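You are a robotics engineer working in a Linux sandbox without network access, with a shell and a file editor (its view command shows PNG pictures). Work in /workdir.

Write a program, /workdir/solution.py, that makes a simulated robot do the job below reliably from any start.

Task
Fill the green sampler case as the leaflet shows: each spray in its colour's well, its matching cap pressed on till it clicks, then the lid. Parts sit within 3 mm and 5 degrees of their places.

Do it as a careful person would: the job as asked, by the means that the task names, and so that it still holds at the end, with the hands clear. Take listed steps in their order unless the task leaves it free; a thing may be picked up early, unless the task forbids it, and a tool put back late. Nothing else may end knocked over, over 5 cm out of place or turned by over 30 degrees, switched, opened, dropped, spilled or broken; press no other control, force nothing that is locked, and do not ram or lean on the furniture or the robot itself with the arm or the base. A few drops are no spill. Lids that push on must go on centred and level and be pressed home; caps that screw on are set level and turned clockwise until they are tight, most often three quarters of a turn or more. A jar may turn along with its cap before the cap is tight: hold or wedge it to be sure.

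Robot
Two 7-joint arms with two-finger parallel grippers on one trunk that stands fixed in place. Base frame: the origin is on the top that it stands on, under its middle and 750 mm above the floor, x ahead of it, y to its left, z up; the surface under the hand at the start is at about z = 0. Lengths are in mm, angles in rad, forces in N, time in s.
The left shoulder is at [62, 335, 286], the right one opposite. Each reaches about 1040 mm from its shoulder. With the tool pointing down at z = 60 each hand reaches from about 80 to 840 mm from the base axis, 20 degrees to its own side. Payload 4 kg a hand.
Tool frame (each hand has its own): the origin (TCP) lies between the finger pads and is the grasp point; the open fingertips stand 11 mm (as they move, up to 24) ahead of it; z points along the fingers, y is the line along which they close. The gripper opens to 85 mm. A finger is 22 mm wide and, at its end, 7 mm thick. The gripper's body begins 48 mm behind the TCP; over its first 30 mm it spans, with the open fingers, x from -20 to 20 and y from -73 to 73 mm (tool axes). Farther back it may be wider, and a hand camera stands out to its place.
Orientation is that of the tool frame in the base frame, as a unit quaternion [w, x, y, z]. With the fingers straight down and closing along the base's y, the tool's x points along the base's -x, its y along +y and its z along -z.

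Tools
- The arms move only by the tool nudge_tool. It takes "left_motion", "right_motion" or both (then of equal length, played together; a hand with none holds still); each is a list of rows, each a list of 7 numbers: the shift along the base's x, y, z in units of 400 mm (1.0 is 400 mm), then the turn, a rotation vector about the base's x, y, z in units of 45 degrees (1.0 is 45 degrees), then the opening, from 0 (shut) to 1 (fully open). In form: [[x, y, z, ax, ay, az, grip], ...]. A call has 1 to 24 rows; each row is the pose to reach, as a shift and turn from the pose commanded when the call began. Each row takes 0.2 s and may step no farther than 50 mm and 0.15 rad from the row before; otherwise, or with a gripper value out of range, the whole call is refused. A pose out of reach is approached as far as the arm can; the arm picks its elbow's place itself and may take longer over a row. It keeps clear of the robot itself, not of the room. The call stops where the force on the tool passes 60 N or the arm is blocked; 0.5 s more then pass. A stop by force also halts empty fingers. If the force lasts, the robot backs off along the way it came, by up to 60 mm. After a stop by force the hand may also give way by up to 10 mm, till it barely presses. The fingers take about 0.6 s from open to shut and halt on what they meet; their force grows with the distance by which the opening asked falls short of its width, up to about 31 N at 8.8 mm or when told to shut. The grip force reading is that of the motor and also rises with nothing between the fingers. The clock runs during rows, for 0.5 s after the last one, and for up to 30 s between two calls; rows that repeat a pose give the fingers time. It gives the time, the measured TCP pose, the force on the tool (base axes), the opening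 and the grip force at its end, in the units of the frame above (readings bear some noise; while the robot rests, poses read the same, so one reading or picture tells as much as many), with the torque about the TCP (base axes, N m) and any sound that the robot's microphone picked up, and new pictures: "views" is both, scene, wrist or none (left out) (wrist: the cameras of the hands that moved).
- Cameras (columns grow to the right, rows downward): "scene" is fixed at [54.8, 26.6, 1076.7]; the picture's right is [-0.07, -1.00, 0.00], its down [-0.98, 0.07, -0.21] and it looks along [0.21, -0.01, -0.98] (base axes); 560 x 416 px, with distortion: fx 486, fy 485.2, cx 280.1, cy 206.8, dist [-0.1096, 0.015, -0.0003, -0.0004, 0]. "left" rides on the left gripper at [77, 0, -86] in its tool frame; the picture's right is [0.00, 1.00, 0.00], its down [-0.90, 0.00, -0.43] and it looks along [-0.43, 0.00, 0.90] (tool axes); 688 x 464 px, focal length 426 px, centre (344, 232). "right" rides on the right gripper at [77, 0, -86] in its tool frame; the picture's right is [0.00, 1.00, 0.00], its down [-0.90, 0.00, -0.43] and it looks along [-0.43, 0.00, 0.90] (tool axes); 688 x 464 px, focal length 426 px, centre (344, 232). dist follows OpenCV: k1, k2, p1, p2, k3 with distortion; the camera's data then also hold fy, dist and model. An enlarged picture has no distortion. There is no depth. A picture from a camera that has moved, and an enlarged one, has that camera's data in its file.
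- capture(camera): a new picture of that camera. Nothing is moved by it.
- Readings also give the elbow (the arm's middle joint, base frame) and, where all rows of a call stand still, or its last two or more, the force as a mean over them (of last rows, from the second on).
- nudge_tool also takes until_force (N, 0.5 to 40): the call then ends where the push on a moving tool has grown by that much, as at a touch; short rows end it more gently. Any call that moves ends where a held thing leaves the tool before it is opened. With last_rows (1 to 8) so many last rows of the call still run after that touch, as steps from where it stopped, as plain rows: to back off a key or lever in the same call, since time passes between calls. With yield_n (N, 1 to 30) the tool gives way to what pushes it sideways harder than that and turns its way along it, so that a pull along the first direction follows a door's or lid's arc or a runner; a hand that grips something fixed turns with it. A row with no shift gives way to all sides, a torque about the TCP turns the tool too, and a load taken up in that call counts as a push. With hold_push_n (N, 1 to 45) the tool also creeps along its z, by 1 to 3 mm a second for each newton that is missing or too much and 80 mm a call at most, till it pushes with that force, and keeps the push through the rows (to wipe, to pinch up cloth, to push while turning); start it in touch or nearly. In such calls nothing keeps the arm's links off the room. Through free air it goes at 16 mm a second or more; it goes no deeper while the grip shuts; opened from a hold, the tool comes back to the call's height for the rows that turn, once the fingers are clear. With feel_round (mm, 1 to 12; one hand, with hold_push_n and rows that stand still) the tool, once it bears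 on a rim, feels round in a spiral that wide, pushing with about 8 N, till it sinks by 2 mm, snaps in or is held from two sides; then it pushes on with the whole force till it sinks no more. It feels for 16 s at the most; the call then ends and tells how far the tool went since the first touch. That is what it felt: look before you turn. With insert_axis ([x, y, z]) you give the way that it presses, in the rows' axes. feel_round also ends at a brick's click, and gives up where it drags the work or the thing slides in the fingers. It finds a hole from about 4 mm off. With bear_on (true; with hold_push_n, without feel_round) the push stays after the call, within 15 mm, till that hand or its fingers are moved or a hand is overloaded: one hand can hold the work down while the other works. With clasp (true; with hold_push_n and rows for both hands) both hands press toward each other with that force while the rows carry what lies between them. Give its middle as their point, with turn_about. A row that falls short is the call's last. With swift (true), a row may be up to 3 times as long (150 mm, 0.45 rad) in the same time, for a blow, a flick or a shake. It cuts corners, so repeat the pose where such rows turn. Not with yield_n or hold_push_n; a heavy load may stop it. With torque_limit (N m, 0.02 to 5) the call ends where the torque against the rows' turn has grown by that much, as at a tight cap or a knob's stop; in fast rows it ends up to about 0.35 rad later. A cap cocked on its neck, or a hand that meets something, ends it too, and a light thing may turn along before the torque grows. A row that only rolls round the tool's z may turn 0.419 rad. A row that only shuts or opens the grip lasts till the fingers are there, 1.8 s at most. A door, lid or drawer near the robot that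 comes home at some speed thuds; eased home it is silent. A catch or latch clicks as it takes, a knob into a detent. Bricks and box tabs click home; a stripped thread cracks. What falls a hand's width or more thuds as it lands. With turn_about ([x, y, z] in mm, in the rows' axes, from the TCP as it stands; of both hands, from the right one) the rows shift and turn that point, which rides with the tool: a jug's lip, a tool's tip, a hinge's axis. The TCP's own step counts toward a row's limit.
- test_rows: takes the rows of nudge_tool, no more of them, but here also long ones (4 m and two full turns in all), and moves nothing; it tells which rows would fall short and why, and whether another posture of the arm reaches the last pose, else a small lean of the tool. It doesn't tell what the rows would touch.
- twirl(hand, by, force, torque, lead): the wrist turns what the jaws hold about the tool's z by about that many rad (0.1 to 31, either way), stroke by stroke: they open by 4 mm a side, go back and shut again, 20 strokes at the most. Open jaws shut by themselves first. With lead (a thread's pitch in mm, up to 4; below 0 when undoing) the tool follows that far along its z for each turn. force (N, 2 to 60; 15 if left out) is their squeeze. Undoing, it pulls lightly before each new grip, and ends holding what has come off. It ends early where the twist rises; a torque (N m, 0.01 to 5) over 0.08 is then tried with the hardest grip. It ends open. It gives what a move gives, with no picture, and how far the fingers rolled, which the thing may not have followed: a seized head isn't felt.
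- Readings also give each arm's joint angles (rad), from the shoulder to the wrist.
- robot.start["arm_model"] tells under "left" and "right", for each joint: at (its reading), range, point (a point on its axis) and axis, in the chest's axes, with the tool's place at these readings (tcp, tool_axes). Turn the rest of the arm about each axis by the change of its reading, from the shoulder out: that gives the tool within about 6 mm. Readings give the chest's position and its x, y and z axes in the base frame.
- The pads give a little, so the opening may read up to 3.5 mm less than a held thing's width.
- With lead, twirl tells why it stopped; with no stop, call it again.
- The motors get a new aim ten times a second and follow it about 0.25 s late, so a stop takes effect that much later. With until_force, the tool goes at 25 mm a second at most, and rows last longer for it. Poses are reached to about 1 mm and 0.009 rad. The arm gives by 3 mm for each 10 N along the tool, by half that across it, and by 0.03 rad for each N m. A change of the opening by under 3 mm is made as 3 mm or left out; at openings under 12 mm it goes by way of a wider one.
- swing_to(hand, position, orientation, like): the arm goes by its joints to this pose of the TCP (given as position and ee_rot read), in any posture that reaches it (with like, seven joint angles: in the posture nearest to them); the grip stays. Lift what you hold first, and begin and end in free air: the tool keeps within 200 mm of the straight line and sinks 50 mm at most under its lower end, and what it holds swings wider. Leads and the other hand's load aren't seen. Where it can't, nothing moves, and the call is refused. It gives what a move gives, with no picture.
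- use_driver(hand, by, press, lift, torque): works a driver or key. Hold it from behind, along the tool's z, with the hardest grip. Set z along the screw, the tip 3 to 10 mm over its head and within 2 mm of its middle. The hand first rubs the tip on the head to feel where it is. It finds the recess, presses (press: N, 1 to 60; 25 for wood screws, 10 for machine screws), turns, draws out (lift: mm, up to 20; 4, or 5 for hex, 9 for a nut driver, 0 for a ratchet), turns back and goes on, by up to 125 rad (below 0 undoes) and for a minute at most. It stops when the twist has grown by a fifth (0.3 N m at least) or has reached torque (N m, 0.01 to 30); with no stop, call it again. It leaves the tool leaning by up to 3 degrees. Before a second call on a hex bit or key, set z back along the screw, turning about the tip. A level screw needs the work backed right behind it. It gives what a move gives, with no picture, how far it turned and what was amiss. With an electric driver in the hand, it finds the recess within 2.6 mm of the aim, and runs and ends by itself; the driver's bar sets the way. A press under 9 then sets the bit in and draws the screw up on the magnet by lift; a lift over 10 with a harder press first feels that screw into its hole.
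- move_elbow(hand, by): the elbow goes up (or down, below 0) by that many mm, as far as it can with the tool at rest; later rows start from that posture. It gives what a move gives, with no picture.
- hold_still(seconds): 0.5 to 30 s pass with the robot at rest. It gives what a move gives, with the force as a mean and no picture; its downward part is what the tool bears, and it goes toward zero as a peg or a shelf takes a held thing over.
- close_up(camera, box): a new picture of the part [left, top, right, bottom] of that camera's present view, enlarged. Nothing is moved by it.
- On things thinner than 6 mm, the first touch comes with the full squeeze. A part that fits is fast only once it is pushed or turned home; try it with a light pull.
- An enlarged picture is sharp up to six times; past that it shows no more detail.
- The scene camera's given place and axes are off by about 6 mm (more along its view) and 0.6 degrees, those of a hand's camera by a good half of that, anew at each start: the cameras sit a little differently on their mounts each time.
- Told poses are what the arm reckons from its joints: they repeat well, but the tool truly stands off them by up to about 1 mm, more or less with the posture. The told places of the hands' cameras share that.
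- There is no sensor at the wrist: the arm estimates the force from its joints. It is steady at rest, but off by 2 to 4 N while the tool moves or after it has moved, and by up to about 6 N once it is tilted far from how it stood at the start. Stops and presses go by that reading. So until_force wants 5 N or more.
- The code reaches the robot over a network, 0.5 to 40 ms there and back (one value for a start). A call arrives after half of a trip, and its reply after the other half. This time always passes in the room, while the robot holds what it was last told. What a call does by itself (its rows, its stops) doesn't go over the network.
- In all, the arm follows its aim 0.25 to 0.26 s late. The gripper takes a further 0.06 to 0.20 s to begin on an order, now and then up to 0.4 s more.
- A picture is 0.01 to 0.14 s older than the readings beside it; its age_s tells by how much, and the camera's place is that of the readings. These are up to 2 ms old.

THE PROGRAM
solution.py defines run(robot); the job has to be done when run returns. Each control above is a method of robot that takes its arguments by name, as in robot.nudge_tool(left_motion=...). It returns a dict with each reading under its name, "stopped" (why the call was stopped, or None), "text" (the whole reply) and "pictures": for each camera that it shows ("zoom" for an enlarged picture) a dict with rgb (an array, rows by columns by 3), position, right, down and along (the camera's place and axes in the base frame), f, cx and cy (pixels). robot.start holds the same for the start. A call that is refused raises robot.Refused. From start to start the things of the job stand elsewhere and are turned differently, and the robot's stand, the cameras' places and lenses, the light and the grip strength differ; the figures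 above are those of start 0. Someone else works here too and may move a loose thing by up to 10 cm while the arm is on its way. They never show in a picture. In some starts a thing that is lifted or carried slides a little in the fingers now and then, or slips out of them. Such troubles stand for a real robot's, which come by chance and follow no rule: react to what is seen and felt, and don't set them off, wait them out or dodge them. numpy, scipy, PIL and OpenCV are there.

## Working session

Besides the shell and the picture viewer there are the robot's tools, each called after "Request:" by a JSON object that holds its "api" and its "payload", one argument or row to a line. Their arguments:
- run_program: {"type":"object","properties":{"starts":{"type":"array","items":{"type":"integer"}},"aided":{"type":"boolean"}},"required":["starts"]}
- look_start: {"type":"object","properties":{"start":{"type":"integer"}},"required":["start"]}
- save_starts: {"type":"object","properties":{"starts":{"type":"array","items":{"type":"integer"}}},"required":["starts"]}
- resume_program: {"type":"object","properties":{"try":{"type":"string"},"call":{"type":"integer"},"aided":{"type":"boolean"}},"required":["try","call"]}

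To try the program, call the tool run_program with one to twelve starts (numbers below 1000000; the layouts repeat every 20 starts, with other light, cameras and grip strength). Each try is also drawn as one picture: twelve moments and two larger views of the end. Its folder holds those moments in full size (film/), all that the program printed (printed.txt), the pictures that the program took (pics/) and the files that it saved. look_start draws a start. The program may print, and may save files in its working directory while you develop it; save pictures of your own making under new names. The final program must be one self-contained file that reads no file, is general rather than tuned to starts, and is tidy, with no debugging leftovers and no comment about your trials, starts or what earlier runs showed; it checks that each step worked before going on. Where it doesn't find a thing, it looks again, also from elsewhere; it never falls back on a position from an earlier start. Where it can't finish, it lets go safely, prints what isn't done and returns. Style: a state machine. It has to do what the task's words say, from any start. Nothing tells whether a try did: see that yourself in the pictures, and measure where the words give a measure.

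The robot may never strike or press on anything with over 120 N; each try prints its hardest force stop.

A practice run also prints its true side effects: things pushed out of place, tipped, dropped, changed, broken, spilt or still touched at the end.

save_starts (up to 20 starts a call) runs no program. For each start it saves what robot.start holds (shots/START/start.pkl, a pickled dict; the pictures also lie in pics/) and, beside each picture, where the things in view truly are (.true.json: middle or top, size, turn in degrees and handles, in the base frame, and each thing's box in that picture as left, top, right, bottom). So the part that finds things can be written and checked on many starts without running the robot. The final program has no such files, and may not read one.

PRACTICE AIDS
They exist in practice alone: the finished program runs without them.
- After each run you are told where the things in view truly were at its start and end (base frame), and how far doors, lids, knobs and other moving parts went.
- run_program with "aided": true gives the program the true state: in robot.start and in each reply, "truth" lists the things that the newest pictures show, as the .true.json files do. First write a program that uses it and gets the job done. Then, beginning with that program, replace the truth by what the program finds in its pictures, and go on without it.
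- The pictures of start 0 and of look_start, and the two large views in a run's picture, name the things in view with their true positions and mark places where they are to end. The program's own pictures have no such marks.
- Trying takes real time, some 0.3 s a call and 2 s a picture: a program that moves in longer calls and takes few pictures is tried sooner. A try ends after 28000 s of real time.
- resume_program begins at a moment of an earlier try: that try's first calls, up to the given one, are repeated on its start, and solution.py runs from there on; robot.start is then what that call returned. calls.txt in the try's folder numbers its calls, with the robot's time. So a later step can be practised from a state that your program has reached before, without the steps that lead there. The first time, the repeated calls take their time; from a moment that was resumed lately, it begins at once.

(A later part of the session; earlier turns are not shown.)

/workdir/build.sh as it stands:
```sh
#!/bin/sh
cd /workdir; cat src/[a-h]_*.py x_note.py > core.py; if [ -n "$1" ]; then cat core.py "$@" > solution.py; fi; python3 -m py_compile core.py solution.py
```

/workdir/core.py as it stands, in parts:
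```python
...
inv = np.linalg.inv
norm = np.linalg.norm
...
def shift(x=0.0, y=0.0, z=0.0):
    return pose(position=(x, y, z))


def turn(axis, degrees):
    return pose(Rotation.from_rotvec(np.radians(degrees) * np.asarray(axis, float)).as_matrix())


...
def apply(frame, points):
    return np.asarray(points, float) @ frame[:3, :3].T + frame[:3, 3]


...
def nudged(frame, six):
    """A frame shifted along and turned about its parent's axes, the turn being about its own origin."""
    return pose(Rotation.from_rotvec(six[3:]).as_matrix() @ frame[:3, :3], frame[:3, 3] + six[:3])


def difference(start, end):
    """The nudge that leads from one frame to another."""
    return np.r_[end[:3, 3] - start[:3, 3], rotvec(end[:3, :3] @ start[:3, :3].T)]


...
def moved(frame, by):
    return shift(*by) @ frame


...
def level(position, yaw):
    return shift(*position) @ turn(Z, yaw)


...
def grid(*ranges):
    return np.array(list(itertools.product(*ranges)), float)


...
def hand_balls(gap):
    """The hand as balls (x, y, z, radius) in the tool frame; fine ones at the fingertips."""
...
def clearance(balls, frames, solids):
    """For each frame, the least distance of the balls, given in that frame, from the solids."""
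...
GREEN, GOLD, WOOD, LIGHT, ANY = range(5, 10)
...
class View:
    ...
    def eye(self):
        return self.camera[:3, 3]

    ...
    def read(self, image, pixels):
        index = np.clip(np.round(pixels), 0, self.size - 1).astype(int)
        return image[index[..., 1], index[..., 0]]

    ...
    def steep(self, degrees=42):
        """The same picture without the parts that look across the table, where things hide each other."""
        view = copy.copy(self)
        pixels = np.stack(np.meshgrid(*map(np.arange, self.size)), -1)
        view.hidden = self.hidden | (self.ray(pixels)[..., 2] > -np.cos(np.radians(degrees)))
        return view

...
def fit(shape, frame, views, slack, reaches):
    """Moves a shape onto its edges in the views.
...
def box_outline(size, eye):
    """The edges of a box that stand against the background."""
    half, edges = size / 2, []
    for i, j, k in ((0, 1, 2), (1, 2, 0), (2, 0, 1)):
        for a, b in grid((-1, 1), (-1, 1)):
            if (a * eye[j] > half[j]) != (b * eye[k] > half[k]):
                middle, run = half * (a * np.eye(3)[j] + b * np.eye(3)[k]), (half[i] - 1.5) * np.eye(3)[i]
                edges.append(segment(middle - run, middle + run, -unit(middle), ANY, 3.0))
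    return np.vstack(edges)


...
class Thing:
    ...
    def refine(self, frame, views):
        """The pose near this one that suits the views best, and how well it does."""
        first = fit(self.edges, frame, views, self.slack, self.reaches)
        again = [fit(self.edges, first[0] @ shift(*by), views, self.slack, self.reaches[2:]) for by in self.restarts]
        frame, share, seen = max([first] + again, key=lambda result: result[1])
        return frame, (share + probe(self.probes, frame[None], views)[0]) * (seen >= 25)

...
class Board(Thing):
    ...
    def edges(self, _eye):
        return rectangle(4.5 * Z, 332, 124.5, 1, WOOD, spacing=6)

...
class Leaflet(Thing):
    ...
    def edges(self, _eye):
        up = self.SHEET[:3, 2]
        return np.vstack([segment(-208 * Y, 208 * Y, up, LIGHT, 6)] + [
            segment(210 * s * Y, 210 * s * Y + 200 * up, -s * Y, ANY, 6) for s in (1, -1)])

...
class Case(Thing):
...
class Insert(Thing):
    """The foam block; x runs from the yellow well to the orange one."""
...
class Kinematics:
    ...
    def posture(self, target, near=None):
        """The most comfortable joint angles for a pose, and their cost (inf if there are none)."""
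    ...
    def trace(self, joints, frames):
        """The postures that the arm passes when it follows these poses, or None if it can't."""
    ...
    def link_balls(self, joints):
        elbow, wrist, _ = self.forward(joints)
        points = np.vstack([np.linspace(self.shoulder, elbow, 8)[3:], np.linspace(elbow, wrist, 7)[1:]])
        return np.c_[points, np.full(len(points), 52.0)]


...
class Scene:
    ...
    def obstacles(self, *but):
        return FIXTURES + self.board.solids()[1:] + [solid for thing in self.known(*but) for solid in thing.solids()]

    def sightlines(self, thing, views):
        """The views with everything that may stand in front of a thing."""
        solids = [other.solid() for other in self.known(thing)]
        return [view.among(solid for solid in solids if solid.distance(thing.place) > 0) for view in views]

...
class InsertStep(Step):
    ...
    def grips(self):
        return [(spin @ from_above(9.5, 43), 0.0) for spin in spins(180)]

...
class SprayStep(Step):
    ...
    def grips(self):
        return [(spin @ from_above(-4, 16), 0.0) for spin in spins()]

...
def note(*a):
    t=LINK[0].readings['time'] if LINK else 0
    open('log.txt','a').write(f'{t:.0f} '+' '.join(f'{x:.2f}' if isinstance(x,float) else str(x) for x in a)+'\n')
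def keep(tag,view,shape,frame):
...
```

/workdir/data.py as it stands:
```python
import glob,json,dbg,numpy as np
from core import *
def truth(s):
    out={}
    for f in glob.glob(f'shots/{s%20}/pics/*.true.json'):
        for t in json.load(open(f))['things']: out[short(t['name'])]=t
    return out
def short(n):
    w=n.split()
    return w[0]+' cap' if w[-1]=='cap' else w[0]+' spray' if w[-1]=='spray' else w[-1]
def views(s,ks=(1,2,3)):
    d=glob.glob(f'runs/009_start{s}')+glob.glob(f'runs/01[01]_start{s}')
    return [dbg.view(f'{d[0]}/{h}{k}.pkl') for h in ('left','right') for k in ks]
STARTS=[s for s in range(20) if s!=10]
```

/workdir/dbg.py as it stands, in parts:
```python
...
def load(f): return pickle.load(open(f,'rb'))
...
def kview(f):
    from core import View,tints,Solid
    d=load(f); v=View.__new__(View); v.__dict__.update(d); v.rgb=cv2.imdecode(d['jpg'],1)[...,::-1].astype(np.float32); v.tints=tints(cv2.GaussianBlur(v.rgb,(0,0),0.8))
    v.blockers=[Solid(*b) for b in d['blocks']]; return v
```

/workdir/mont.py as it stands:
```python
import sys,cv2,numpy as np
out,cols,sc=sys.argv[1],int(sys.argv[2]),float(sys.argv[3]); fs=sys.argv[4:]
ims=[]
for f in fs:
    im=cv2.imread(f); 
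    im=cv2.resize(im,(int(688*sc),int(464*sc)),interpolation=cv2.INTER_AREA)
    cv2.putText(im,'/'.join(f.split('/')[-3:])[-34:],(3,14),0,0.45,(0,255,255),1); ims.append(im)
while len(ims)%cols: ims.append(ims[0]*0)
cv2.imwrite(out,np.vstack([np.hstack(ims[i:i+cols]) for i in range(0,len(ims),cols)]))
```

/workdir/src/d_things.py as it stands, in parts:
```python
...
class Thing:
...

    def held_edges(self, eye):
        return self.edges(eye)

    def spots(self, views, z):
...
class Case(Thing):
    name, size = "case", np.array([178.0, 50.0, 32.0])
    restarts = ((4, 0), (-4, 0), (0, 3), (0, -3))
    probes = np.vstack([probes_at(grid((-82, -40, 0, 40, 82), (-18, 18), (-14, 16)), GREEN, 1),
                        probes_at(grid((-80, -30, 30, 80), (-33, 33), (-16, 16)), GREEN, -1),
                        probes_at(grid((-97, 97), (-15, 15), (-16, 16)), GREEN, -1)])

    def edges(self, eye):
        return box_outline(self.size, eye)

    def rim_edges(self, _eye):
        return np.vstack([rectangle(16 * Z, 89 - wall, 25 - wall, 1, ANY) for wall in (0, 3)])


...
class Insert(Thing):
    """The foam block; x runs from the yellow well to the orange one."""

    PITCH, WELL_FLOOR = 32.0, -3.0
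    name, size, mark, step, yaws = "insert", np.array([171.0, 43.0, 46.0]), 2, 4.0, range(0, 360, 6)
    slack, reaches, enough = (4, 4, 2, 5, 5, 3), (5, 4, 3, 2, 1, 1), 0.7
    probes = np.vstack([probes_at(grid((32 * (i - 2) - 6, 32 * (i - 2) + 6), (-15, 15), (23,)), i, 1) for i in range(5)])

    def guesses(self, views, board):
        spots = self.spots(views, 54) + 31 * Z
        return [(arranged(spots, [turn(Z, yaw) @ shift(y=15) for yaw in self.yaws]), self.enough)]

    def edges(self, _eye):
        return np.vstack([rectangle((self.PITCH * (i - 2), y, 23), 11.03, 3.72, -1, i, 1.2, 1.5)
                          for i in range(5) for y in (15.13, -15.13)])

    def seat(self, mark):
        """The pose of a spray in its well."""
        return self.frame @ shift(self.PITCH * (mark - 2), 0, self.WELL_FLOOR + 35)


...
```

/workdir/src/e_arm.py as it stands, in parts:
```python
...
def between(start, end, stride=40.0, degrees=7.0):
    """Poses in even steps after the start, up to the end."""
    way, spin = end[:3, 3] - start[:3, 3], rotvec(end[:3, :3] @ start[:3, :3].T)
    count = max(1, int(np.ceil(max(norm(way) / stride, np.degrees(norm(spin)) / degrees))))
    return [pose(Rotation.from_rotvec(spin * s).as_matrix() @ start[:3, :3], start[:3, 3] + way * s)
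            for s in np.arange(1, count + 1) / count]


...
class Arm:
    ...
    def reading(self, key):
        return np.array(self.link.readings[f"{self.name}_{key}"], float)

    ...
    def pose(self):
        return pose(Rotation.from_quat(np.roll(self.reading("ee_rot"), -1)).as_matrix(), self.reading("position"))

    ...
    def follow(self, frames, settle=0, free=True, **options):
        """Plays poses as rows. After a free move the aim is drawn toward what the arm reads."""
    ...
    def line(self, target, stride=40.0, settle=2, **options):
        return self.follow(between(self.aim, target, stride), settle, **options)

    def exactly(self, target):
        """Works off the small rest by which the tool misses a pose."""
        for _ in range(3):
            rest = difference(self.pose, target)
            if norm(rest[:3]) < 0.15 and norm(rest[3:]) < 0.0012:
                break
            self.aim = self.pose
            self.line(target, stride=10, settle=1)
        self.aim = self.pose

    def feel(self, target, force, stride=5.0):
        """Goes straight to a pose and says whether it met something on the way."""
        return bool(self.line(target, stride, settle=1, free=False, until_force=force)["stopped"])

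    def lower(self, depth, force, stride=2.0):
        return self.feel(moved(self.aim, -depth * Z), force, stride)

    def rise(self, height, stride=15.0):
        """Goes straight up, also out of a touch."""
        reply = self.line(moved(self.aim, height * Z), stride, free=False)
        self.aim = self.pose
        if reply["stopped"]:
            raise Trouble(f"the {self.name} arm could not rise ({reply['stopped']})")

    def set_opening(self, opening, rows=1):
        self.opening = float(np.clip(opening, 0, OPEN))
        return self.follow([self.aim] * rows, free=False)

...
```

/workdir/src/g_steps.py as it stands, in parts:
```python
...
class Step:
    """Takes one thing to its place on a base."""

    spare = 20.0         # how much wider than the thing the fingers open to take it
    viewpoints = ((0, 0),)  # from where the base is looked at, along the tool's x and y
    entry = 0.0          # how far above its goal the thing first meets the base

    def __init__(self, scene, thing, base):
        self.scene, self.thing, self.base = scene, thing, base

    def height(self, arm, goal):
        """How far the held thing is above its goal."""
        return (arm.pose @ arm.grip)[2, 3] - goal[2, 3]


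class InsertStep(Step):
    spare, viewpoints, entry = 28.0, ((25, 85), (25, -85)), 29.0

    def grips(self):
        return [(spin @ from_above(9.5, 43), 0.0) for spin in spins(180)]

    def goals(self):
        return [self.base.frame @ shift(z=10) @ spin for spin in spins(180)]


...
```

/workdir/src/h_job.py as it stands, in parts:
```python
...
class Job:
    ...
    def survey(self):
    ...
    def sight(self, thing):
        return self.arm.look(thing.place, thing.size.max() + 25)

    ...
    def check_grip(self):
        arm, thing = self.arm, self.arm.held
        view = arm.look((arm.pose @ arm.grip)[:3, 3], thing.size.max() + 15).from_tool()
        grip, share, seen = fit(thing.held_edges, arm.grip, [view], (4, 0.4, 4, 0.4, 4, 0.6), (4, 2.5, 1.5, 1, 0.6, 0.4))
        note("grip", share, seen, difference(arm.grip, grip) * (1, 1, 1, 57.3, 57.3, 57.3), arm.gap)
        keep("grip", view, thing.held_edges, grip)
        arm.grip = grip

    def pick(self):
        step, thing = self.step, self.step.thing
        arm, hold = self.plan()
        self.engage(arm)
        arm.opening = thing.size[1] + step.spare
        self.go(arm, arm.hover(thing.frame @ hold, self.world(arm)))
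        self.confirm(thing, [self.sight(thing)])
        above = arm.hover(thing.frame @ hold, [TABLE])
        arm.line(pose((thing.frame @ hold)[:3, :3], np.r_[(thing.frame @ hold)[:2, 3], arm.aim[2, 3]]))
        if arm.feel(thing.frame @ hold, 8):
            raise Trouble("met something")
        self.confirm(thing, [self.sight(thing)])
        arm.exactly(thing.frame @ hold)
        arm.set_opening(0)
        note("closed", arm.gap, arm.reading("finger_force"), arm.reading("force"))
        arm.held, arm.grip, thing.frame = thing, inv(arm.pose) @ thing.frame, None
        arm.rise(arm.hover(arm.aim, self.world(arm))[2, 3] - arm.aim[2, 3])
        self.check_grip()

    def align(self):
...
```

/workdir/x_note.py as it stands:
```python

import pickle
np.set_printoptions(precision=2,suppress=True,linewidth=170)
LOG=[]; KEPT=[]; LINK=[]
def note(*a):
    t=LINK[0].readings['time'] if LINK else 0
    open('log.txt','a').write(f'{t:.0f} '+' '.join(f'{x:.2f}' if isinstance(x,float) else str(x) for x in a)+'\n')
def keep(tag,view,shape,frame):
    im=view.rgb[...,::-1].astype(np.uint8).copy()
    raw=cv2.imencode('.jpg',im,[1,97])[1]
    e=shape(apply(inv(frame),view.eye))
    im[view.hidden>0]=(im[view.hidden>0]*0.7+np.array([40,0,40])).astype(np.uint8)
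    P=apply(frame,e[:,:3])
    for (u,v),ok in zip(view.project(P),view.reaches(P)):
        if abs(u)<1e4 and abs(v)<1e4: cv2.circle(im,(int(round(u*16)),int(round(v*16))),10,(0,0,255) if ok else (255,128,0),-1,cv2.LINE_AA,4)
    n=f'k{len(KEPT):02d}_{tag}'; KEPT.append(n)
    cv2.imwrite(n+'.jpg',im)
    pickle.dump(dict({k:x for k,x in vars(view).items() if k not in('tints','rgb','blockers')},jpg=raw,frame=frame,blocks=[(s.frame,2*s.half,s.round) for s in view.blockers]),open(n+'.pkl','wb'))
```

View /workdir/my/m.png

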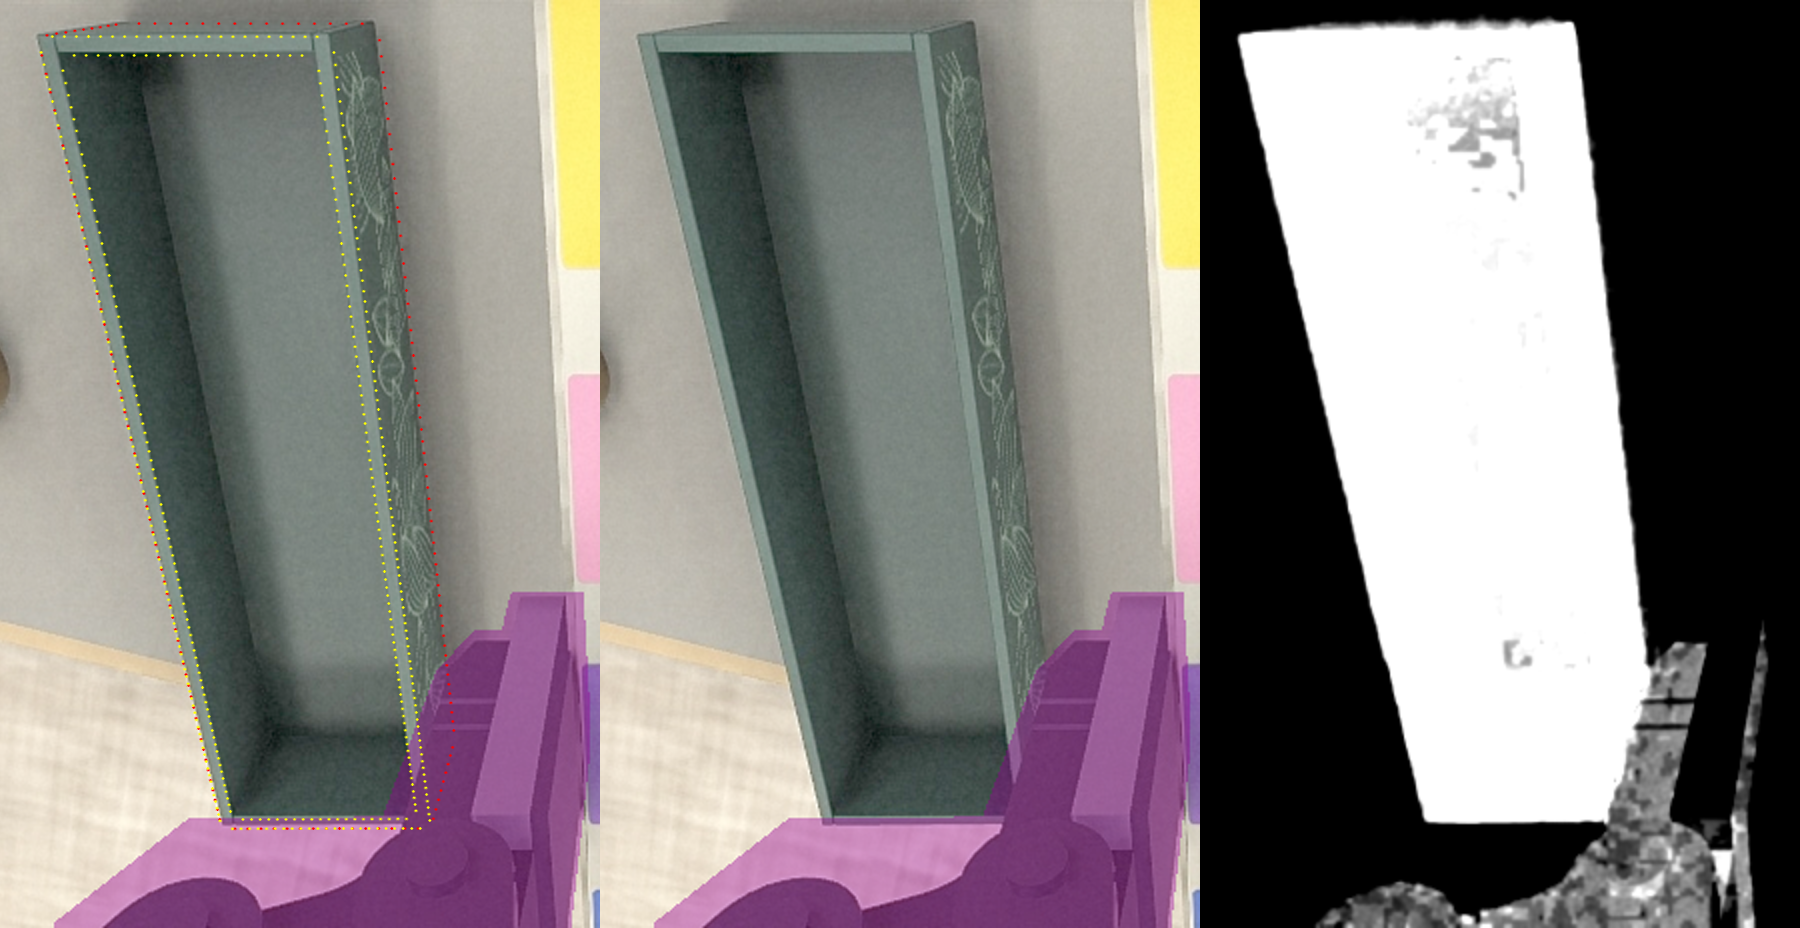

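```bash
cd /workdir; cat runs/013_start0/log.txt
```

```text
9 arrive [-0.2   0.4  -0.1   0.15 -0.21  0.15]
10 cmd [0 0 0 0 0 0] got [-0.1  0.   0.   0.   0.   0. ] off [-0.3   0.4  -0.1   0.15 -0.21  0.15]
11 cmd [0 0 0 0 0 0] got [0. 0. 0. 0. 0. 0.] off [-0.3   0.4  -0.1   0.15 -0.21  0.15]
12 cmd [0 0 0 0 0 0] got [0. 0. 0. 0. 0. 0.] off [-0.3   0.4  -0.1   0.15 -0.21  0.15]
13 cmd [ 0.3  -0.4   0.1  -0.15  0.21 -0.15] got [ 1.1  -1.1   0.2  -0.31  0.41 -0.34] off [ 0.8  -0.7   0.1  -0.15  0.21 -0.19]
14 cmd [-0.8   0.7  -0.1   0.15 -0.21  0.19] got [-0.8  1.1 -0.4  0.   0.   0. ] off [ 0.    0.4  -0.3  -0.15  0.21 -0.19]
15 cmd [-0.   -0.4   0.3   0.15 -0.21  0.19] got [-0.2  -0.5   0.5   0.19 -0.43  0.34] off [-0.2  -0.1   0.2   0.04 -0.23  0.15]
16 cmd [ 0.2   0.1  -0.2  -0.04  0.23 -0.15] got [ 0.    0.    0.    0.   -0.   -0.11] off [-0.2  -0.1   0.2   0.04 -0.23  0.04]
17 cmd [ 0.2   0.1  -0.2  -0.04  0.23 -0.04] got [0.1  0.1  0.   0.01 0.58 0.  ] off [-0.1   0.    0.2   0.05  0.36  0.04]
18 cmd [ 0.1  -0.   -0.2  -0.05 -0.36 -0.04] got [-0.1  -0.2  -0.1  -0.01 -0.58  0.11] off [-0.2  -0.2   0.1   0.04 -0.23  0.15]
18 cmd [0.4 0.  0.  0.  0.  0. ] got [0.  0.1 0.  0.  0.  0. ] off [-0.2  -0.1   0.1   0.04 -0.23  0.15]
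19 cmd [0.4 0.  0.  0.  0.  0. ] got [1.1  0.2  0.   0.11 0.02 0.02] off [ 0.9   0.1   0.1   0.15 -0.21  0.17]
20 cmd [0.4 0.  0.  0.  0.  0. ] got [-0.1   0.    0.1  -0.11 -0.02 -0.02] off [ 0.8   0.1   0.2   0.04 -0.23  0.15]
21 cmd [-0.4  0.   0.   0.   0.   0. ] got [0. 0. 0. 0. 0. 0.] off [ 0.8   0.1   0.2   0.04 -0.23  0.15]
22 cmd [-0.4  0.   0.   0.   0.   0. ] got [0. 0. 0. 0. 0. 0.] off [ 0.8   0.1   0.2   0.04 -0.23  0.15]
23 cmd [-0.4  0.   0.   0.   0.   0. ] got [-0.9 -0.1  0.   0.   0.   0. ] off [-0.1   0.    0.2   0.04 -0.23  0.15]
24 cmd [0.  0.4 0.  0.  0.  0. ] got [ 0.   0.1 -0.1  0.   0.   0. ] off [-0.1   0.1   0.1   0.04 -0.23  0.15]
25 cmd [0.  0.4 0.  0.  0.  0. ] got [ 0.3   0.9  -0.1  -0.   -0.    0.02] off [ 0.2   1.    0.    0.04 -0.23  0.17]
26 cmd [0.  0.4 0.  0.  0.  0. ] got [ 0.   -0.1   0.    0.    0.   -0.02] off [ 0.2   0.9   0.    0.04 -0.23  0.15]
27 cmd [ 0.  -0.4  0.   0.   0.   0. ] got [0. 0. 0. 0. 0. 0.] off [ 0.2   0.9   0.    0.04 -0.23  0.15]
28 cmd [ 0.  -0.4  0.   0.   0.   0. ] got [-0.3  -0.9   0.    0.11  0.02  0.  ] off [-0.1   0.    0.    0.15 -0.21  0.15]
29 cmd [ 0.  -0.4  0.   0.   0.   0. ] got [ 0.    0.    0.1  -0.11 -0.02 -0.  ] off [-0.1   0.    0.1   0.04 -0.23  0.15]
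30 cmd [0.  0.  0.  0.2 0.  0. ] got [0. 0. 0. 0. 0. 0.] off [-0.1   0.    0.1   0.04 -0.23  0.15]
30 cmd [0.  0.  0.  0.2 0.  0. ] got [0. 0. 0. 0. 0. 0.] off [-0.1   0.    0.1   0.04 -0.23  0.15]
31 cmd [0.  0.  0.  0.2 0.  0. ] got [ 0.   -0.1  -0.1   0.58 -0.01  0.  ] off [-0.1  -0.1   0.    0.62 -0.24  0.15]
32 cmd [ 0.   0.   0.  -0.2  0.   0. ] got [0. 0. 0. 0. 0. 0.] off [-0.1  -0.1   0.    0.62 -0.24  0.15]
33 cmd [ 0.   0.   0.  -0.2  0.   0. ] got [ 0.1   0.1   0.   -0.58  0.01  0.02] off [ 0.    0.    0.    0.04 -0.23  0.17]
34 cmd [ 0.   0.   0.  -0.2  0.   0. ] got [-0.1  0.   0.   0.   0.   0. ] off [-0.1   0.    0.    0.04 -0.23  0.17]
35 cmd [0.  0.  0.  0.  0.  0.2] got [0. 0. 0. 0. 0. 0.] off [-0.1   0.    0.    0.04 -0.23  0.17]
36 cmd [0.  0.  0.  0.  0.  0.2] got [0. 0. 0. 0. 0. 0.] off [-0.1   0.    0.    0.04 -0.23  0.17]
37 cmd [0.  0.  0.  0.  0.  0.2] got [ 0.    0.    0.   -0.   -0.    0.56] off [-0.1   0.    0.    0.04 -0.23  0.73]
38 cmd [ 0.   0.   0.   0.   0.  -0.2] got [ 0.1   0.   -0.1   0.    0.   -0.58] off [ 0.    0.   -0.1   0.04 -0.23  0.15]
39 cmd [ 0.   0.   0.   0.   0.  -0.2] got [-0.1  0.   0.   0.   0.   0. ] off [-0.1   0.   -0.1   0.04 -0.23  0.15]
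40 cmd [ 0.   0.   0.   0.   0.  -0.2] got [0. 0. 0. 0. 0. 0.] off [-0.1   0.   -0.1   0.04 -0.23  0.15]
41 cmd [ 0  0 -3  0  0  0] got [-0.1   0.   -3.3   0.11  0.02  0.  ] off [-0.2   0.   -3.4   0.15 -0.21  0.15]
42 cmd [ 0  0 -3  0  0  0] got [ 0.1  0.2 -2.8  0.   0.   0. ] off [-0.1   0.2  -6.2   0.15 -0.21  0.15]
42 cmd [ 0  0 -3  0  0  0] got [ 0.   -0.4  -3.5  -0.11 -0.02 -0.11] off [-0.1  -0.2  -9.7   0.04 -0.23  0.04]
43 cmd [ 0  0 -3  0  0  0] got [ 0.1   0.3  -2.3   0.11  0.02  0.11] off [  0.     0.1  -12.     0.15  -0.21   0.15]
44 cmd [0 0 3 0 0 0] got [ 0.1  -0.1   2.5  -0.11 -0.02 -0.11] off [ 0.1   0.   -9.5   0.04 -0.23  0.04]
45 cmd [0 0 3 0 0 0] got [-0.2  0.   2.9  0.   0.   0. ] off [-0.1   0.   -6.6   0.04 -0.23  0.04]
46 cmd [0 0 3 0 0 0] got [0.3 0.  3.  0.  0.  0. ] off [ 0.2   0.   -3.6   0.04 -0.23  0.04]
47 cmd [0 0 3 0 0 0] got [-0.3 -0.2  3.   0.   0.   0. ] off [-0.1  -0.2  -0.6   0.04 -0.23  0.04]
```

```bash
cd /workdir; python3 - <<'E'
from data import *
import core
K=np.array((1,1,1,57.3,57.3,57.3))
v=dbg.kview('runs/012_start0/k00_grip.pkl'); ins=Insert()
for w in (25,25.5,26,26.5,27,28):
    def sh(eye):
        e=ins.edges(eye); e[:,1]*=w/42.8; return e
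    g,s,n=fit(sh,v.frame,[v],(4, 0.4, 4, 0.4, 4, 0.6), (4, 2.5, 1.5, 1, 0.6, 0.4)); print(w,s,n,difference(v.frame,g)*K)
c=Case(); T=level((284.3,73.1,25),-162)
vs=[dbg.kview(f'runs/012_start0/k0{i}_base.pkl') for i in (1,2)]
for mark in (ANY,GREEN):
    def sh(eye):
        e=box_outline(c.size,eye); e[:,9]=mark; return e
    for vv in ([vs[0]],[vs[1]],vs):
      for d in (0,-5,5):
        g,s,n=fit(sh,T@shift(d,0),vv,c.slack,c.reaches); g2,s2,n=fit(c.rim_edges,g,vv,(1,1,1,.2,.2,.5),(1,.6,.6)); print(mark,len(vv),d,round(s,2),difference(T,g)*K,round(s2,2),difference(T,g2)*K)
E
sed -i 's/-unit(middle), ANY, 3.0/-unit(middle), GREEN, 3.0/' src/d_things.py; ./build.sh; cat > t_box.py <<'E'
from data import *
import pickle
for cls in (Case,Lid):
  R=[]
  for s in STARTS:
    vs=[v.steep() for v in views(s)]; f=pickle.load(open(f'my/found{s}.pkl','rb')); th=cls(); t=truth(s)[th.name]
    g,m=th.refine(f[th.name]@shift(3,2),vs); R.append((m,*(g[:3,3]-t['centre'])))
  print(np.array(R).T.round(1))
E
python3 t_box.py
```

```text
25 0.9391304347826087 230 [ 0.61  0.36 -0.68  0.07  0.3   0.15]
25.5 0.9519650655021834 229 [-0.46  0.37  0.42  0.12 -0.47  0.15]
26 0.9039301310043668 229 [-1.4   0.37  1.52  0.16 -1.26  0.17]
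26.5 0.8864628820960698 229 [-3.26  0.38  3.05  0.15 -1.6   0.2 ]
27 0.7903930131004366 229 [-4.22  0.28  4.    0.15 -2.19  0.3 ]
28 0.7280701754385965 228 [-6.44  0.23  6.16  0.12 -3.38  0.41]
9 1 0 0.94 [-2.1  -0.36 -0.67  0.47  0.18  0.2 ] 0.78 [-2.3  -0.72  0.01  0.51  0.18  0.13]
9 1 -5 0.91 [ 0.3   0.43 -0.67  0.46  0.16  0.19] 0.81 [ 0.52  0.23 -0.03  0.5   0.17  0.13]
9 1 5 0.94 [-5.04 -1.36 -0.62  0.48  0.22  0.22] 0.73 [-4.85 -1.56  0.02  0.52  0.22  0.14]
9 1 0 0.92 [-5.08 -1.66 -0.92 -0.76 -0.22  0.23] 0.92 [-4.89 -2.2  -1.77 -0.69 -0.17  0.21]
9 1 -5 0.91 [ 0.37  0.09 -1.   -0.67 -0.2   0.24] 1.0 [ 0.48 -0.51 -1.93 -0.61 -0.15  0.22]
9 1 5 0.92 [-5.08 -1.66 -0.92 -0.75 -0.21  0.23] 0.92 [-4.9  -2.2  -1.78 -0.69 -0.17  0.22]
9 2 0 0.92 [-5.06 -1.44 -0.54 -0.57 -0.14  0.22] 0.83 [-4.98 -1.43 -0.36 -0.57 -0.13  0.19]
9 2 -5 0.91 [ 0.34  0.34 -0.55 -0.54 -0.13  0.22] 0.91 [ 0.36  0.33 -0.37 -0.55 -0.12  0.19]
9 2 5 0.92 [-5.06 -1.44 -0.54 -0.57 -0.14  0.22] 0.83 [-4.98 -1.43 -0.36 -0.57 -0.13  0.19]
5 1 0 0.91 [ 0.3   0.43 -0.68  0.46  0.16  0.19] 0.82 [ 0.52  0.23 -0.04  0.5   0.17  0.13]
5 1 -5 0.91 [ 0.3   0.43 -0.67  0.46  0.16  0.19] 0.81 [ 0.52  0.23 -0.04  0.5   0.17  0.13]
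5 1 5 0.91 [ 0.3   0.43 -0.68  0.45  0.16  0.19] 0.82 [ 0.52  0.23 -0.04  0.49  0.16  0.12]
5 1 0 0.91 [ 0.37  0.09 -1.01 -0.67 -0.2   0.24] 1.0 [ 0.48 -0.51 -1.93 -0.6  -0.15  0.22]
5 1 -5 0.91 [ 0.37  0.09 -1.   -0.67 -0.2   0.24] 1.0 [ 0.48 -0.51 -1.93 -0.6  -0.15  0.22]
5 1 5 0.91 [ 0.37  0.09 -1.01 -0.66 -0.2   0.24] 1.0 [ 0.48 -0.51 -1.93 -0.6  -0.15  0.22]
5 2 0 0.91 [ 0.33  0.34 -0.55 -0.54 -0.13  0.22] 0.91 [ 0.36  0.33 -0.37 -0.55 -0.12  0.19]
5 2 -5 0.91 [ 0.34  0.34 -0.55 -0.54 -0.13  0.22] 0.91 [ 0.36  0.33 -0.37 -0.55 -0.12  0.19]
5 2 5 0.91 [ 0.33  0.34 -0.55 -0.53 -0.13  0.22] 0.91 [ 0.36  0.33 -0.37 -0.55 -0.12  0.19]
[[ 1.6  1.5  1.5  1.5  1.5  1.2  1.6  1.6  1.5  1.6  1.6  1.5  1.5  1.7  1.4  1.4  1.4  1.6  1.6]
 [ 0.8  0.1  0.   0.1 -0.2 -4.1  0.5  1.3  0.1  0.7  0.6  0.6  0.9  0.6 -0.9  0.9 -0.8 -0.4  0.5]
 [ 0.7  0.7  0.8  0.1  0.1  0.6 -0.7  0.6 -1.1 -0.3  1.5 -0.8  0.3  0.7 -0.7 -0.7 -0.   0.4 -0.8]
 [-0.4 -0.6 -1.3 -0.5 -1.  -1.1  0.1 -0.9 -1.4 -1.1 -0.2 -1.8 -1.8 -1.  -1.4 -0.9 -1.9 -1.9 -1.3]]
[[ 1.7  1.6  1.7  1.6  1.7  1.7  1.7  1.7  1.5  1.6  1.6  1.6  1.6  1.7  1.4  1.5  1.6  1.6  1.6]
 [ 0.8  0.1  0.4 -0.5  0.  -0.2  0.3  0.6  0.3  0.7  0.5  2.   0.9 -0.8 -0.9  0.8  0.5 -0.5 -0.3]
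 [-0.1  0.5  0.4  0.4 -1.1 -0.6 -0.2  0.1 -0.9 -0.5  1.  -1.6  0.4 -0.2 -0.8  0.2  0.5 -0.4 -0.6]
 [-1.1 -1.3 -1.  -0.8 -0.8 -2.8 -0.8 -1.4 -1.4 -0.6 -2.4 -1.3 -1.9 -1.6 -1.8 -0.8 -3.  -2.  -0.8]]
```

```bash
cd /workdir; python3 - <<'E'
def sub(f,a,b,n=1):
    s=open(f).read(); assert s.count(a)>=1,(f,a); open(f,'w').write(s.replace(a,b) if n==0 else s.replace(a,b,n))
f='src/e_arm.py'
s=open(f).read(); i=s.index('    def exactly('); j=s.index('    def feel(')
s=s[:i]+'''    def steer(self, target, point=(0, 0, 0)):
        """Brings a point of the tool frame as near to its place in a close pose as the arm can.

        The arm takes its aim in steps of 1 mm and 0.01 rad; a slight lean makes up for the rest.
        """
        for _ in range(3):
            self.aim = now = self.pose
            turns = 0.01 * (np.round(difference(now, target)[3:] / 0.01) + grid(range(-2, 3), range(-2, 3), (0,)))
            misses = apply(target, point) - now[:3, 3] - Rotation.from_rotvec(turns).apply(now[:3, :3] @ point)
            steps = np.c_[np.round(misses), turns]
            cost = norm((misses - steps[:, :3])[:, :2], axis=1) + 10 * norm(turns - difference(now, target)[3:], axis=1)
            best = steps[np.argmin(cost + 0.08 * steps.any(1))]
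            if not best.any():
                break
            self.line(nudged(now, best), stride=10, settle=1)
        self.aim = self.pose

'''+s[j:]
open(f,'w').write(s)
f='src/d_things.py'
sub(f,'''    def held_edges(self, eye):
        return self.edges(eye)
''','''    def held_edges(self, eye, _gap):
        return self.edges(eye)
''')
sub(f,'''    def seat(self, mark):''','''    def held_edges(self, eye, gap):
        """The whole block gets narrower in a grip."""
        return self.edges(eye) * np.r_[1, (gap + 0.2) / self.size[1], np.ones(8)]

    def seat(self, mark):''')
sub(f,'np.array([171.0, 43.0, 46.0])','np.array([170.8, 42.8, 46.0])')
sub(f,'''    restarts = ((4, 0), (-4, 0), (0, 3), (0, -3))''','''    slack, restarts = (6, 6, 1, 0.1, 0.2, 4), ((4, 0), (-4, 0), (0, 3), (0, -3))''')
f='src/h_job.py'
sub(f,'''        grip, share, seen = fit(thing.held_edges, arm.grip''','''        shape = lambda eye: thing.held_edges(eye, arm.gap)
        grip, share, seen = fit(shape, arm.grip''')
sub(f,'keep("grip", view, thing.held_edges, grip)','keep("grip", view, shape, grip)')
sub(f,'arm.exactly(thing.frame @ hold)','arm.steer(thing.frame @ hold)')
sub(f,'arm.set_opening(0)','arm.set_opening(step.closed)')
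f='src/g_steps.py'
sub(f,'''    spare, viewpoints, entry = 28.0, ((25, 85), (25, -85)), 29.0''','''    spare, closed, viewpoints, entry = 28.0, 24.0, ((15, 80),), 29.0''')
sub(f,'''    entry = 0.0 ''','''    closed = 0.0
    entry = 0.0 ''')
E
cat > x_1.py <<'E'

K=np.array((1,1,1,57.3,57.3,57.3))
def save(job,name,**k):
    d=dict(things={t.name:t.frame for t in [job.scene.board,job.scene.leaflet]+job.scene.parts},packed=[t.name for t in job.scene.packed],
      arms=[dict(mount=a.mount,told_mount=a.told_mount,opening=a.opening,grip=a.grip,held=a.held and a.held.name) for a in job.arms],arm=job.arms.index(job.arm),step=job.steps.index(job.step),
      start={k:v for k,v in job.link.robot.start.items()},**k)
    pickle.dump(d,open(name+'.pkl','wb')); note('SAVED',name)
def restore(robot,path):
    d=pickle.load(open(path,'rb')); now=dict(robot.start); robot.start={**d['start'],**{k:v for k,v in now.items() if k!='pictures'}}
    job=Job(robot); LINK.append(job.link); T={t.name:t for t in [job.scene.board,job.scene.leaflet]+job.scene.parts}
    for n,f in d['things'].items(): T[n].frame=f
    job.scene.packed=[T[n] for n in d['packed']]
    for a,x in zip(job.arms,d['arms']): vars(a).update(x); a.held=T.get(x['held'])
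    job.arm=job.arms[d['arm']]; job.step=job.steps[d['step']]
    return job,d
def st(job,goal,tag):
    a=job.arm; T=a.pose@a.grip; foot=shift(z=-a.held.size[2]/2)
    txt=job.link.readings['text']; snd=[l for l in txt.split('\n') if 'ound' in l or 'click' in l]
    note(tag,'off',difference(goal@foot,T@foot)*K,'F',a.reading('force'),a.reading('ft_torque'),str(job.link.readings['stopped'])[:16],*snd)
def finish(job,goal):
    arm,step=job.arm,job.step
    job.check_grip()
    step.thing.frame=arm.pose@arm.grip; job.scene.packed.append(step.thing); arm.held=None
    arm.set_opening(step.thing.size[1]+10); arm.rise(70)
    v=job.sight(step.thing); f,m=step.thing.refine(step.thing.frame,job.scene.sightlines(step.thing,[v])); note('final',m,difference(goal,f)*K); keep('final',v,step.thing.edges,f); step.thing.frame=f
E
cat > x_3.py <<'E'
def run(robot):
    job=Job(robot); LINK.append(job.link); job.survey()
    step=job.step; job.pick(); goal=job.align(); arm=job.arm
    pivot=shift(85.4,0,-23)
    def at(dx,h,tilt): return goal@shift(dx,0,h)@pivot@turn(Y,tilt)@inv(pivot)@inv(arm.grip)
    arm.feel(at(-3,35,3),8); st(job,goal,'above'); job.check_grip()
    arm.feel(at(-3,25,3),6,2); st(job,goal,'dipped')
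    arm.feel(at(1.5,25,3),8,1.5); st(job,goal,'pushed')
    arm.follow(between(arm.aim,at(3,25,0),1,0.5),1,free=False,until_force=8); st(job,goal,'level')
    arm.lower(30,10,2.5); st(job,goal,'down')
    if step.height(arm,goal)>5: return
    finish(job,goal)
    for step in job.steps[1:6]:
        job.step=step; job.pick(); goal=job.align(); arm=job.arm
        t=moved(goal,(step.entry+4)*Z)@inv(arm.grip)
        arm.feel(t,8); job.check_grip(); t=moved(goal,(step.entry+4)*Z)@inv(arm.grip); arm.steer(t,apply(arm.grip,-35*Z)); st(job,goal,'exact')
        arm.lower(10,6,1.5); st(job,goal,'entered')
        if job.step.height(arm,goal)>step.entry-4: return
        arm.lower(step.entry,7,2.5); st(job,goal,'down')
        finish(job,goal)
    save(job,'sprays')
E
./build.sh x_1.py x_3.py
```

```text
(no output)
```

Request:
{"api": "run_program", "payload": {
  "starts": [0]
}}

```text
start 0: the program crashed; ended at 136 s after 71 calls; force stops 0; side effects: none; picture: runs/014_start0/film.png
truly, at the start (base frame, mm): sampler case middle [284.0, 73.0, 25.0], turned -162.0 degrees; foam insert middle [469.0, 359.0, 32.0], turned -129.0 degrees; sampler lid middle [417.0, -188.0, 44.0], turned -90.0 degrees; yellow sample spray middle [275.0, 202.0, 44.0], turned -90.0 degrees; pink sample spray middle [274.0, 346.0, 44.0], turned -90.0 degrees; purple sample spray middle [275.0, 154.0, 44.0], turned -90.0 degrees; blue sample spray middle [274.0, 298.0, 44.0], turned -90.0 degrees; orange sample spray middle [275.0, 250.0, 44.0], turned -90.0 degrees; yellow spray cap middle [361.0, -80.0, 18.0], turned -169.0 degrees; pink spray cap middle [226.0, -283.0, 18.0], turned 167.0 degrees; purple spray cap middle [175.0, -137.0, 8.0], turned -166.0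 degrees; blue spray cap middle [364.0, -289.0, 18.0], turned -174.0 degrees; orange spray cap middle [177.0, -55.0, 9.0], turned 172.0 degrees; sampler leaflet middle [622.0, 0.0, 133.0], turned -87.0 degrees; sampler kit board middle [333.0, 46.0, 11.0], turned -90.0 degrees
truly, at the end (base frame, mm): sampler case middle [282.0, 72.0, 25.0], turned -162.0 degrees; foam insert middle [281.0, 72.0, 35.0], turned -162.0 degrees; sampler lid middle [417.0, -188.0, 44.0], turned -90.0 degrees; yellow sample spray middle [341.0, 92.0, 67.0], turned 122.0 degrees; pink sample spray middle [274.0, 346.0, 44.0], turned -90.0 degrees; purple sample spray middle [275.0, 154.0, 44.0], turned -90.0 degrees; blue sample spray middle [274.0, 298.0, 44.0], turned -90.0 degrees; orange sample spray middle [275.0, 250.0, 44.0], turned -90.0 degrees; yellow spray cap middle [359.0, -80.0, 17.0], turned -170.0 degrees; pink spray cap middle [224.0, -282.0, 17.0], turned 168.0 degrees; purple spray cap middle [175.0, -137.0, 8.0], turned -166.0 degrees; orange spray cap middle [177.0, -55.0, 9.0], turned 172.0 degrees; sampler kit board middle [333.0, 46.0, 11.0], turned -90.0 degrees; sampler leaflet middle [622.0, 0.0, 133.0], turned -87.0 degrees
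Traceback (most recent call last):
  File "solution.py", line 1474, in run
    job.step=step; job.pick(); goal=job.align(); arm=job.arm
                   ~~~~~~~~^^
  File "solution.py", line 1385, in pick
    arm, hold = self.plan()
    ^^^^^^^^^
TypeError: cannot unpack non-iterable NoneType object
```

```bash
cd /workdir/runs/014_start0; grep -v seek log.txt; python3 ../../mont.py ../../my/m.png 4 0.6 $(ls k*.jpg | head -16)
```

```text
34 plan insert [(np.float64(0.21), 'l'), (np.float64(0.21), 'l')]
58 see insert 1.41 [-0.34 -0.55  0.01  0.53  0.74 -0.07]
63 see insert 1.37 [-0.14  0.09  0.24 -0.1   0.01  0.03]
66 closed 28.00 13.7 [ 0.7 -0.8  4.5]
69 grip 0.95 231 [ 0.08 -0.28 -0.21 -0.07  0.05  0.05] 28.00
72 see case 1.45 [ 0.02 -0.05 -0.54 -0.01 -0.1  -0.04]
74 grip 0.94 231 [ 0.   -0.02  0.01  0.02  0.01 -0.  ] 28.00
77 above off [ 2.05  0.87 39.48  0.7  -2.72  0.14] F [ 0.  -0.1  0.3] [0.13 0.01 0.06] None
77 grip 0.95 231 [-0.   -0.    0.    0.01 -0.   -0.  ] 28.00
79 dipped off [ 2.46  0.66 29.68  0.69 -2.73  0.14] F [-0.5 -0.5  1.1] [ 0.1  -0.13  0.11] None
80 pushed off [-1.84 -0.34 29.78  0.69 -2.73  0.14] F [-0.3  0.5  1.1] [-0.03 -0.06  0.18] None
83 level off [-2.86 -1.17 25.01 -0.05 -0.29  0.03] F [ 0.1 -0.2  0.4] [-0.03 -0.07  0.29] None
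86 down off [-2.68 -1.19  0.91 -0.07 -0.18  0.03] F [-0.2 -0.1  1.6] [-0.07  0.23  0.19] stopped in row 1
86 grip 0.95 231 [ 0.04  0.    0.02 -0.    0.21 -0.02] 28.00
89 final 1.39 [-2.9  -0.88  0.43  0.02  0.05  0.06]
89 plan yellow spray [(np.float64(1.3), 'l'), (np.float64(1.3), 'l'), (np.float64(1.3), 'l'), (np.float64(1.34), 'l'), (np.float64(1.34), 'l'), (np.float64(1.05), 'r'), (np.float64(1.05), 'r'), (np.float64(1.05), 'r'), (np.float64(1.09), 'r'), (np.float64(1.12), 'r')]
104 see yellow spray 1.29 [-0.08  0.25  0.27 -0.14 -0.45  0.14]
108 see yellow spray 1.41 [ 0.32 -0.03  0.27 -0.31  0.14 -0.07]
112 closed 15.50 30.8 [ 1.1 -0.7 -1.5]
114 grip 0.98 128 [-0.59 -0.27  0.19 -0.59  0.04 -0.01] 15.50
121 see insert 1.34 [-0.15 -0.02  1.34 -0.06  0.11 -0.08]
123 grip 0.98 132 [ 0.22 -0.    1.24  0.27  0.12  0.  ] 15.50
125 grip 0.97 131 [-0.03  0.02  0.06 -0.02  0.03 -0.  ] 15.50
128 exact off [-0.45  0.38 30.22  0.01  0.01  0.11] F [ 0.6 -0.5 -1.1] [ 0.09  0.35 -0.17] None
130 entered off [-0.25  0.38 20.32  0.01  0.01  0.11] F [ 0.9  0.3 -0.8] [-0.08  0.21 -0.36] None
133 down off [-0.65  0.28 -1.68  0.01  0.01  0.11] F [ 0.1 -0.8 -0.5] [0.27 0.21 0.  ] stopped in row 1
133 grip 0.85 130 [-0.02 -0.06  0.16  0.09  0.33 -0.  ] 15.50
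136 final 1.11 [-0.83  0.09 -1.64 -0.22 -0.17  0.11]
136 plan pink spray []
```

View /workdir/my/m.png

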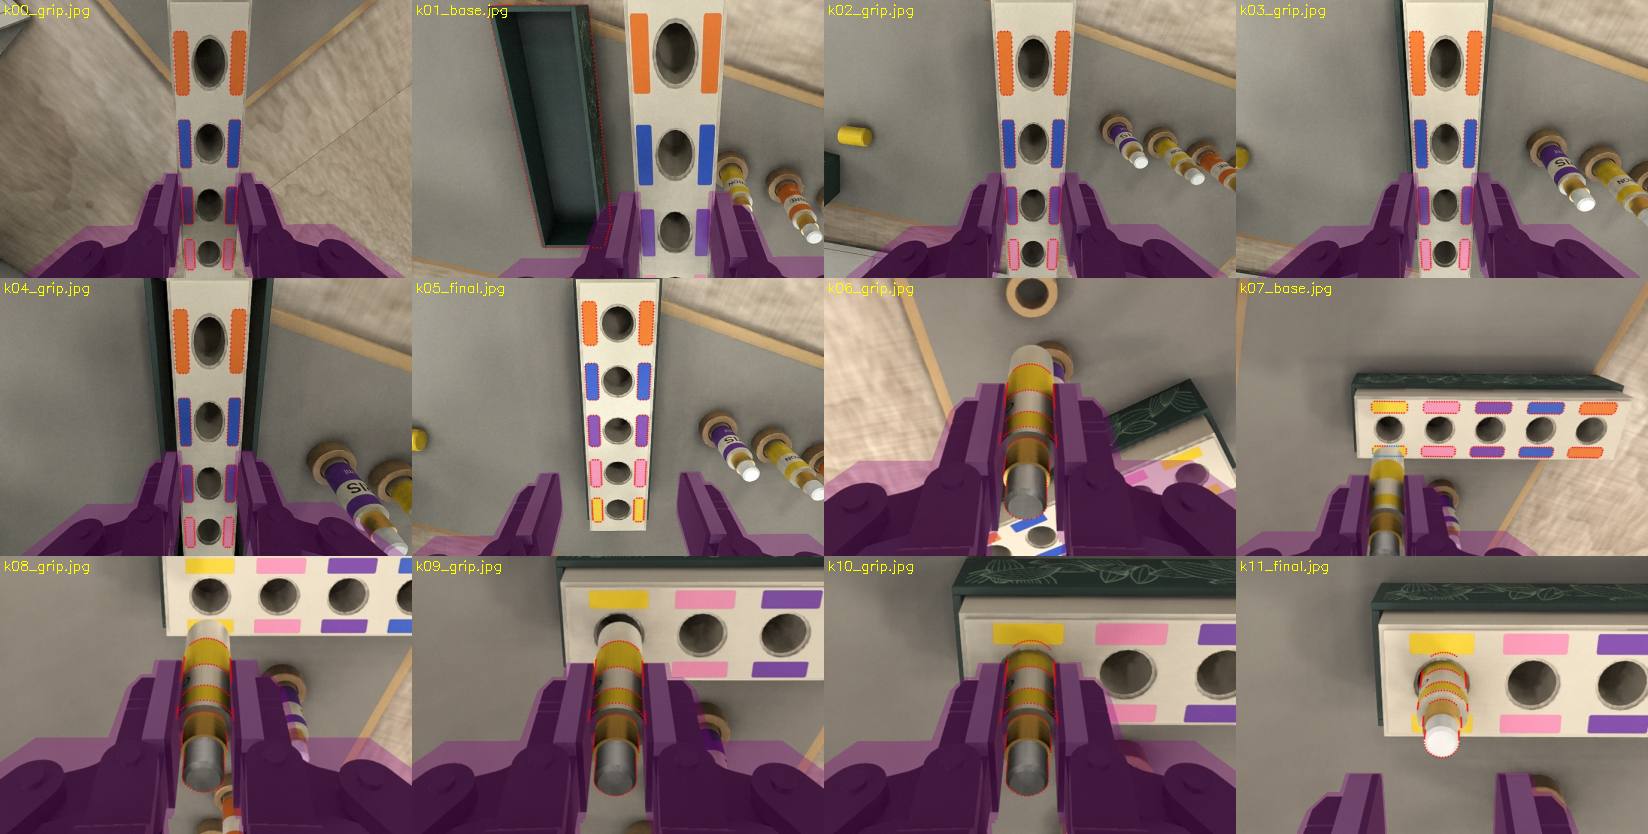

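```bash
cd /workdir; cat > fake.py <<'E'
from data import *
import core,pickle
class Fake:
    class Refused(Exception): pass
    def __init__(s,n): s.start=pickle.load(open(f'shots/{n}/start.pkl','rb'))
def job_for(n):
    job=Job(Fake(n)); f=pickle.load(open(f'my/found{n}.pkl','rb'))
    for t in [job.scene.board,job.scene.leaflet]+job.scene.parts: t.frame=f[t.name]
    return job
E
python3 - <<'E'
from fake import *
job=job_for(0); sc=job.scene; job.step=job.steps[2]; th=job.step.thing
print(job.arms[0].model.limits, job.arms[0].model.lengths)
for a in job.arms:
    F=[th.frame@h for h,c in job.step.grips()]
    print([round(a.model.posture(f)[1],1) for f in F])
    j=a.model.posture(F[0])[0]; print(j, a.model.trace(j,between(F[0],moved(F[0],110*Z))) is not None,[clearance(a.model.link_balls(j),np.eye(4),[o])[0].round() for o in sc.obstacles(th)])
print(clearance(hand_balls(36),F,sc.obstacles(th)))
E
```

```text
[[-3.05  3.05]
 [-2.2   2.2 ]
 [-3.05  3.05]
 [ 0.03  2.53]
 [-3.05  3.05]
 [-2.04  2.04]
 [-3.05  3.05]] [420.76 314.41 309.5 ]
[np.float64(inf), np.float64(inf), np.float64(inf), np.float64(inf), np.float64(inf), np.float64(inf), np.float64(inf), np.float64(inf), np.float64(inf), np.float64(inf), np.float64(inf), np.float64(inf), np.float64(inf), np.float64(inf), np.float64(inf), np.float64(inf), np.float64(inf), np.float64(inf), np.float64(inf), np.float64(inf), np.float64(inf), np.float64(inf), np.float64(inf), np.float64(inf)]
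[ 0.81  0.68  1.25  2.57 -1.16  0.7  -1.64] True [np.float64(60.0), np.float64(60.0), np.float64(60.0), np.float64(53.0), np.float64(60.0), np.float64(60.0), np.float64(60.0), np.float64(60.0), np.float64(60.0), np.float64(60.0), np.float64(60.0), np.float64(60.0), np.float64(60.0), np.float64(60.0), np.float64(60.0), np.float64(60.0), np.float64(60.0), np.float64(60.0), np.float64(60.0), np.float64(60.0), np.float64(60.0), np.float64(60.0), np.float64(60.0), np.float64(60.0), np.float64(60.0), np.float64(60.0)]
[np.float64(0.0), np.float64(0.0), np.float64(0.0), np.float64(0.0), np.float64(0.8), np.float64(0.8), np.float64(0.8), np.float64(0.8), np.float64(0.0), np.float64(0.0), np.float64(0.0), np.float64(0.0), np.float64(0.0), np.float64(0.0), np.float64(0.0), np.float64(0.0), np.float64(0.0), np.float64(0.0), np.float64(0.0), np.float64(0.0), np.float64(0.0), np.float64(0.0), np.float64(0.0), np.float64(0.0)]
[ 1.22  1.27 -0.25  0.43  0.24  1.45  1.71] False [np.float64(60.0), np.float64(60.0), np.float64(60.0), np.float64(60.0), np.float64(60.0), np.float64(60.0), np.float64(60.0), np.float64(60.0), np.float64(60.0), np.float64(60.0), np.float64(60.0), np.float64(60.0), np.float64(60.0), np.float64(60.0), np.float64(60.0), np.float64(60.0), np.float64(60.0), np.float64(60.0), np.float64(60.0), np.float64(60.0), np.float64(60.0), np.float64(60.0), np.float64(60.0), np.float64(60.0), np.float64(60.0), np.float64(60.0)]
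[ 2.68  2.6   3.78  7.47 12.24 18.81 20.88 20.91 18.15 11.69  7.17  3.49  2.68  2.6   3.78  7.47 12.24 18.81 20.88 20.91 18.15 11.69  7.17  3.49]
```

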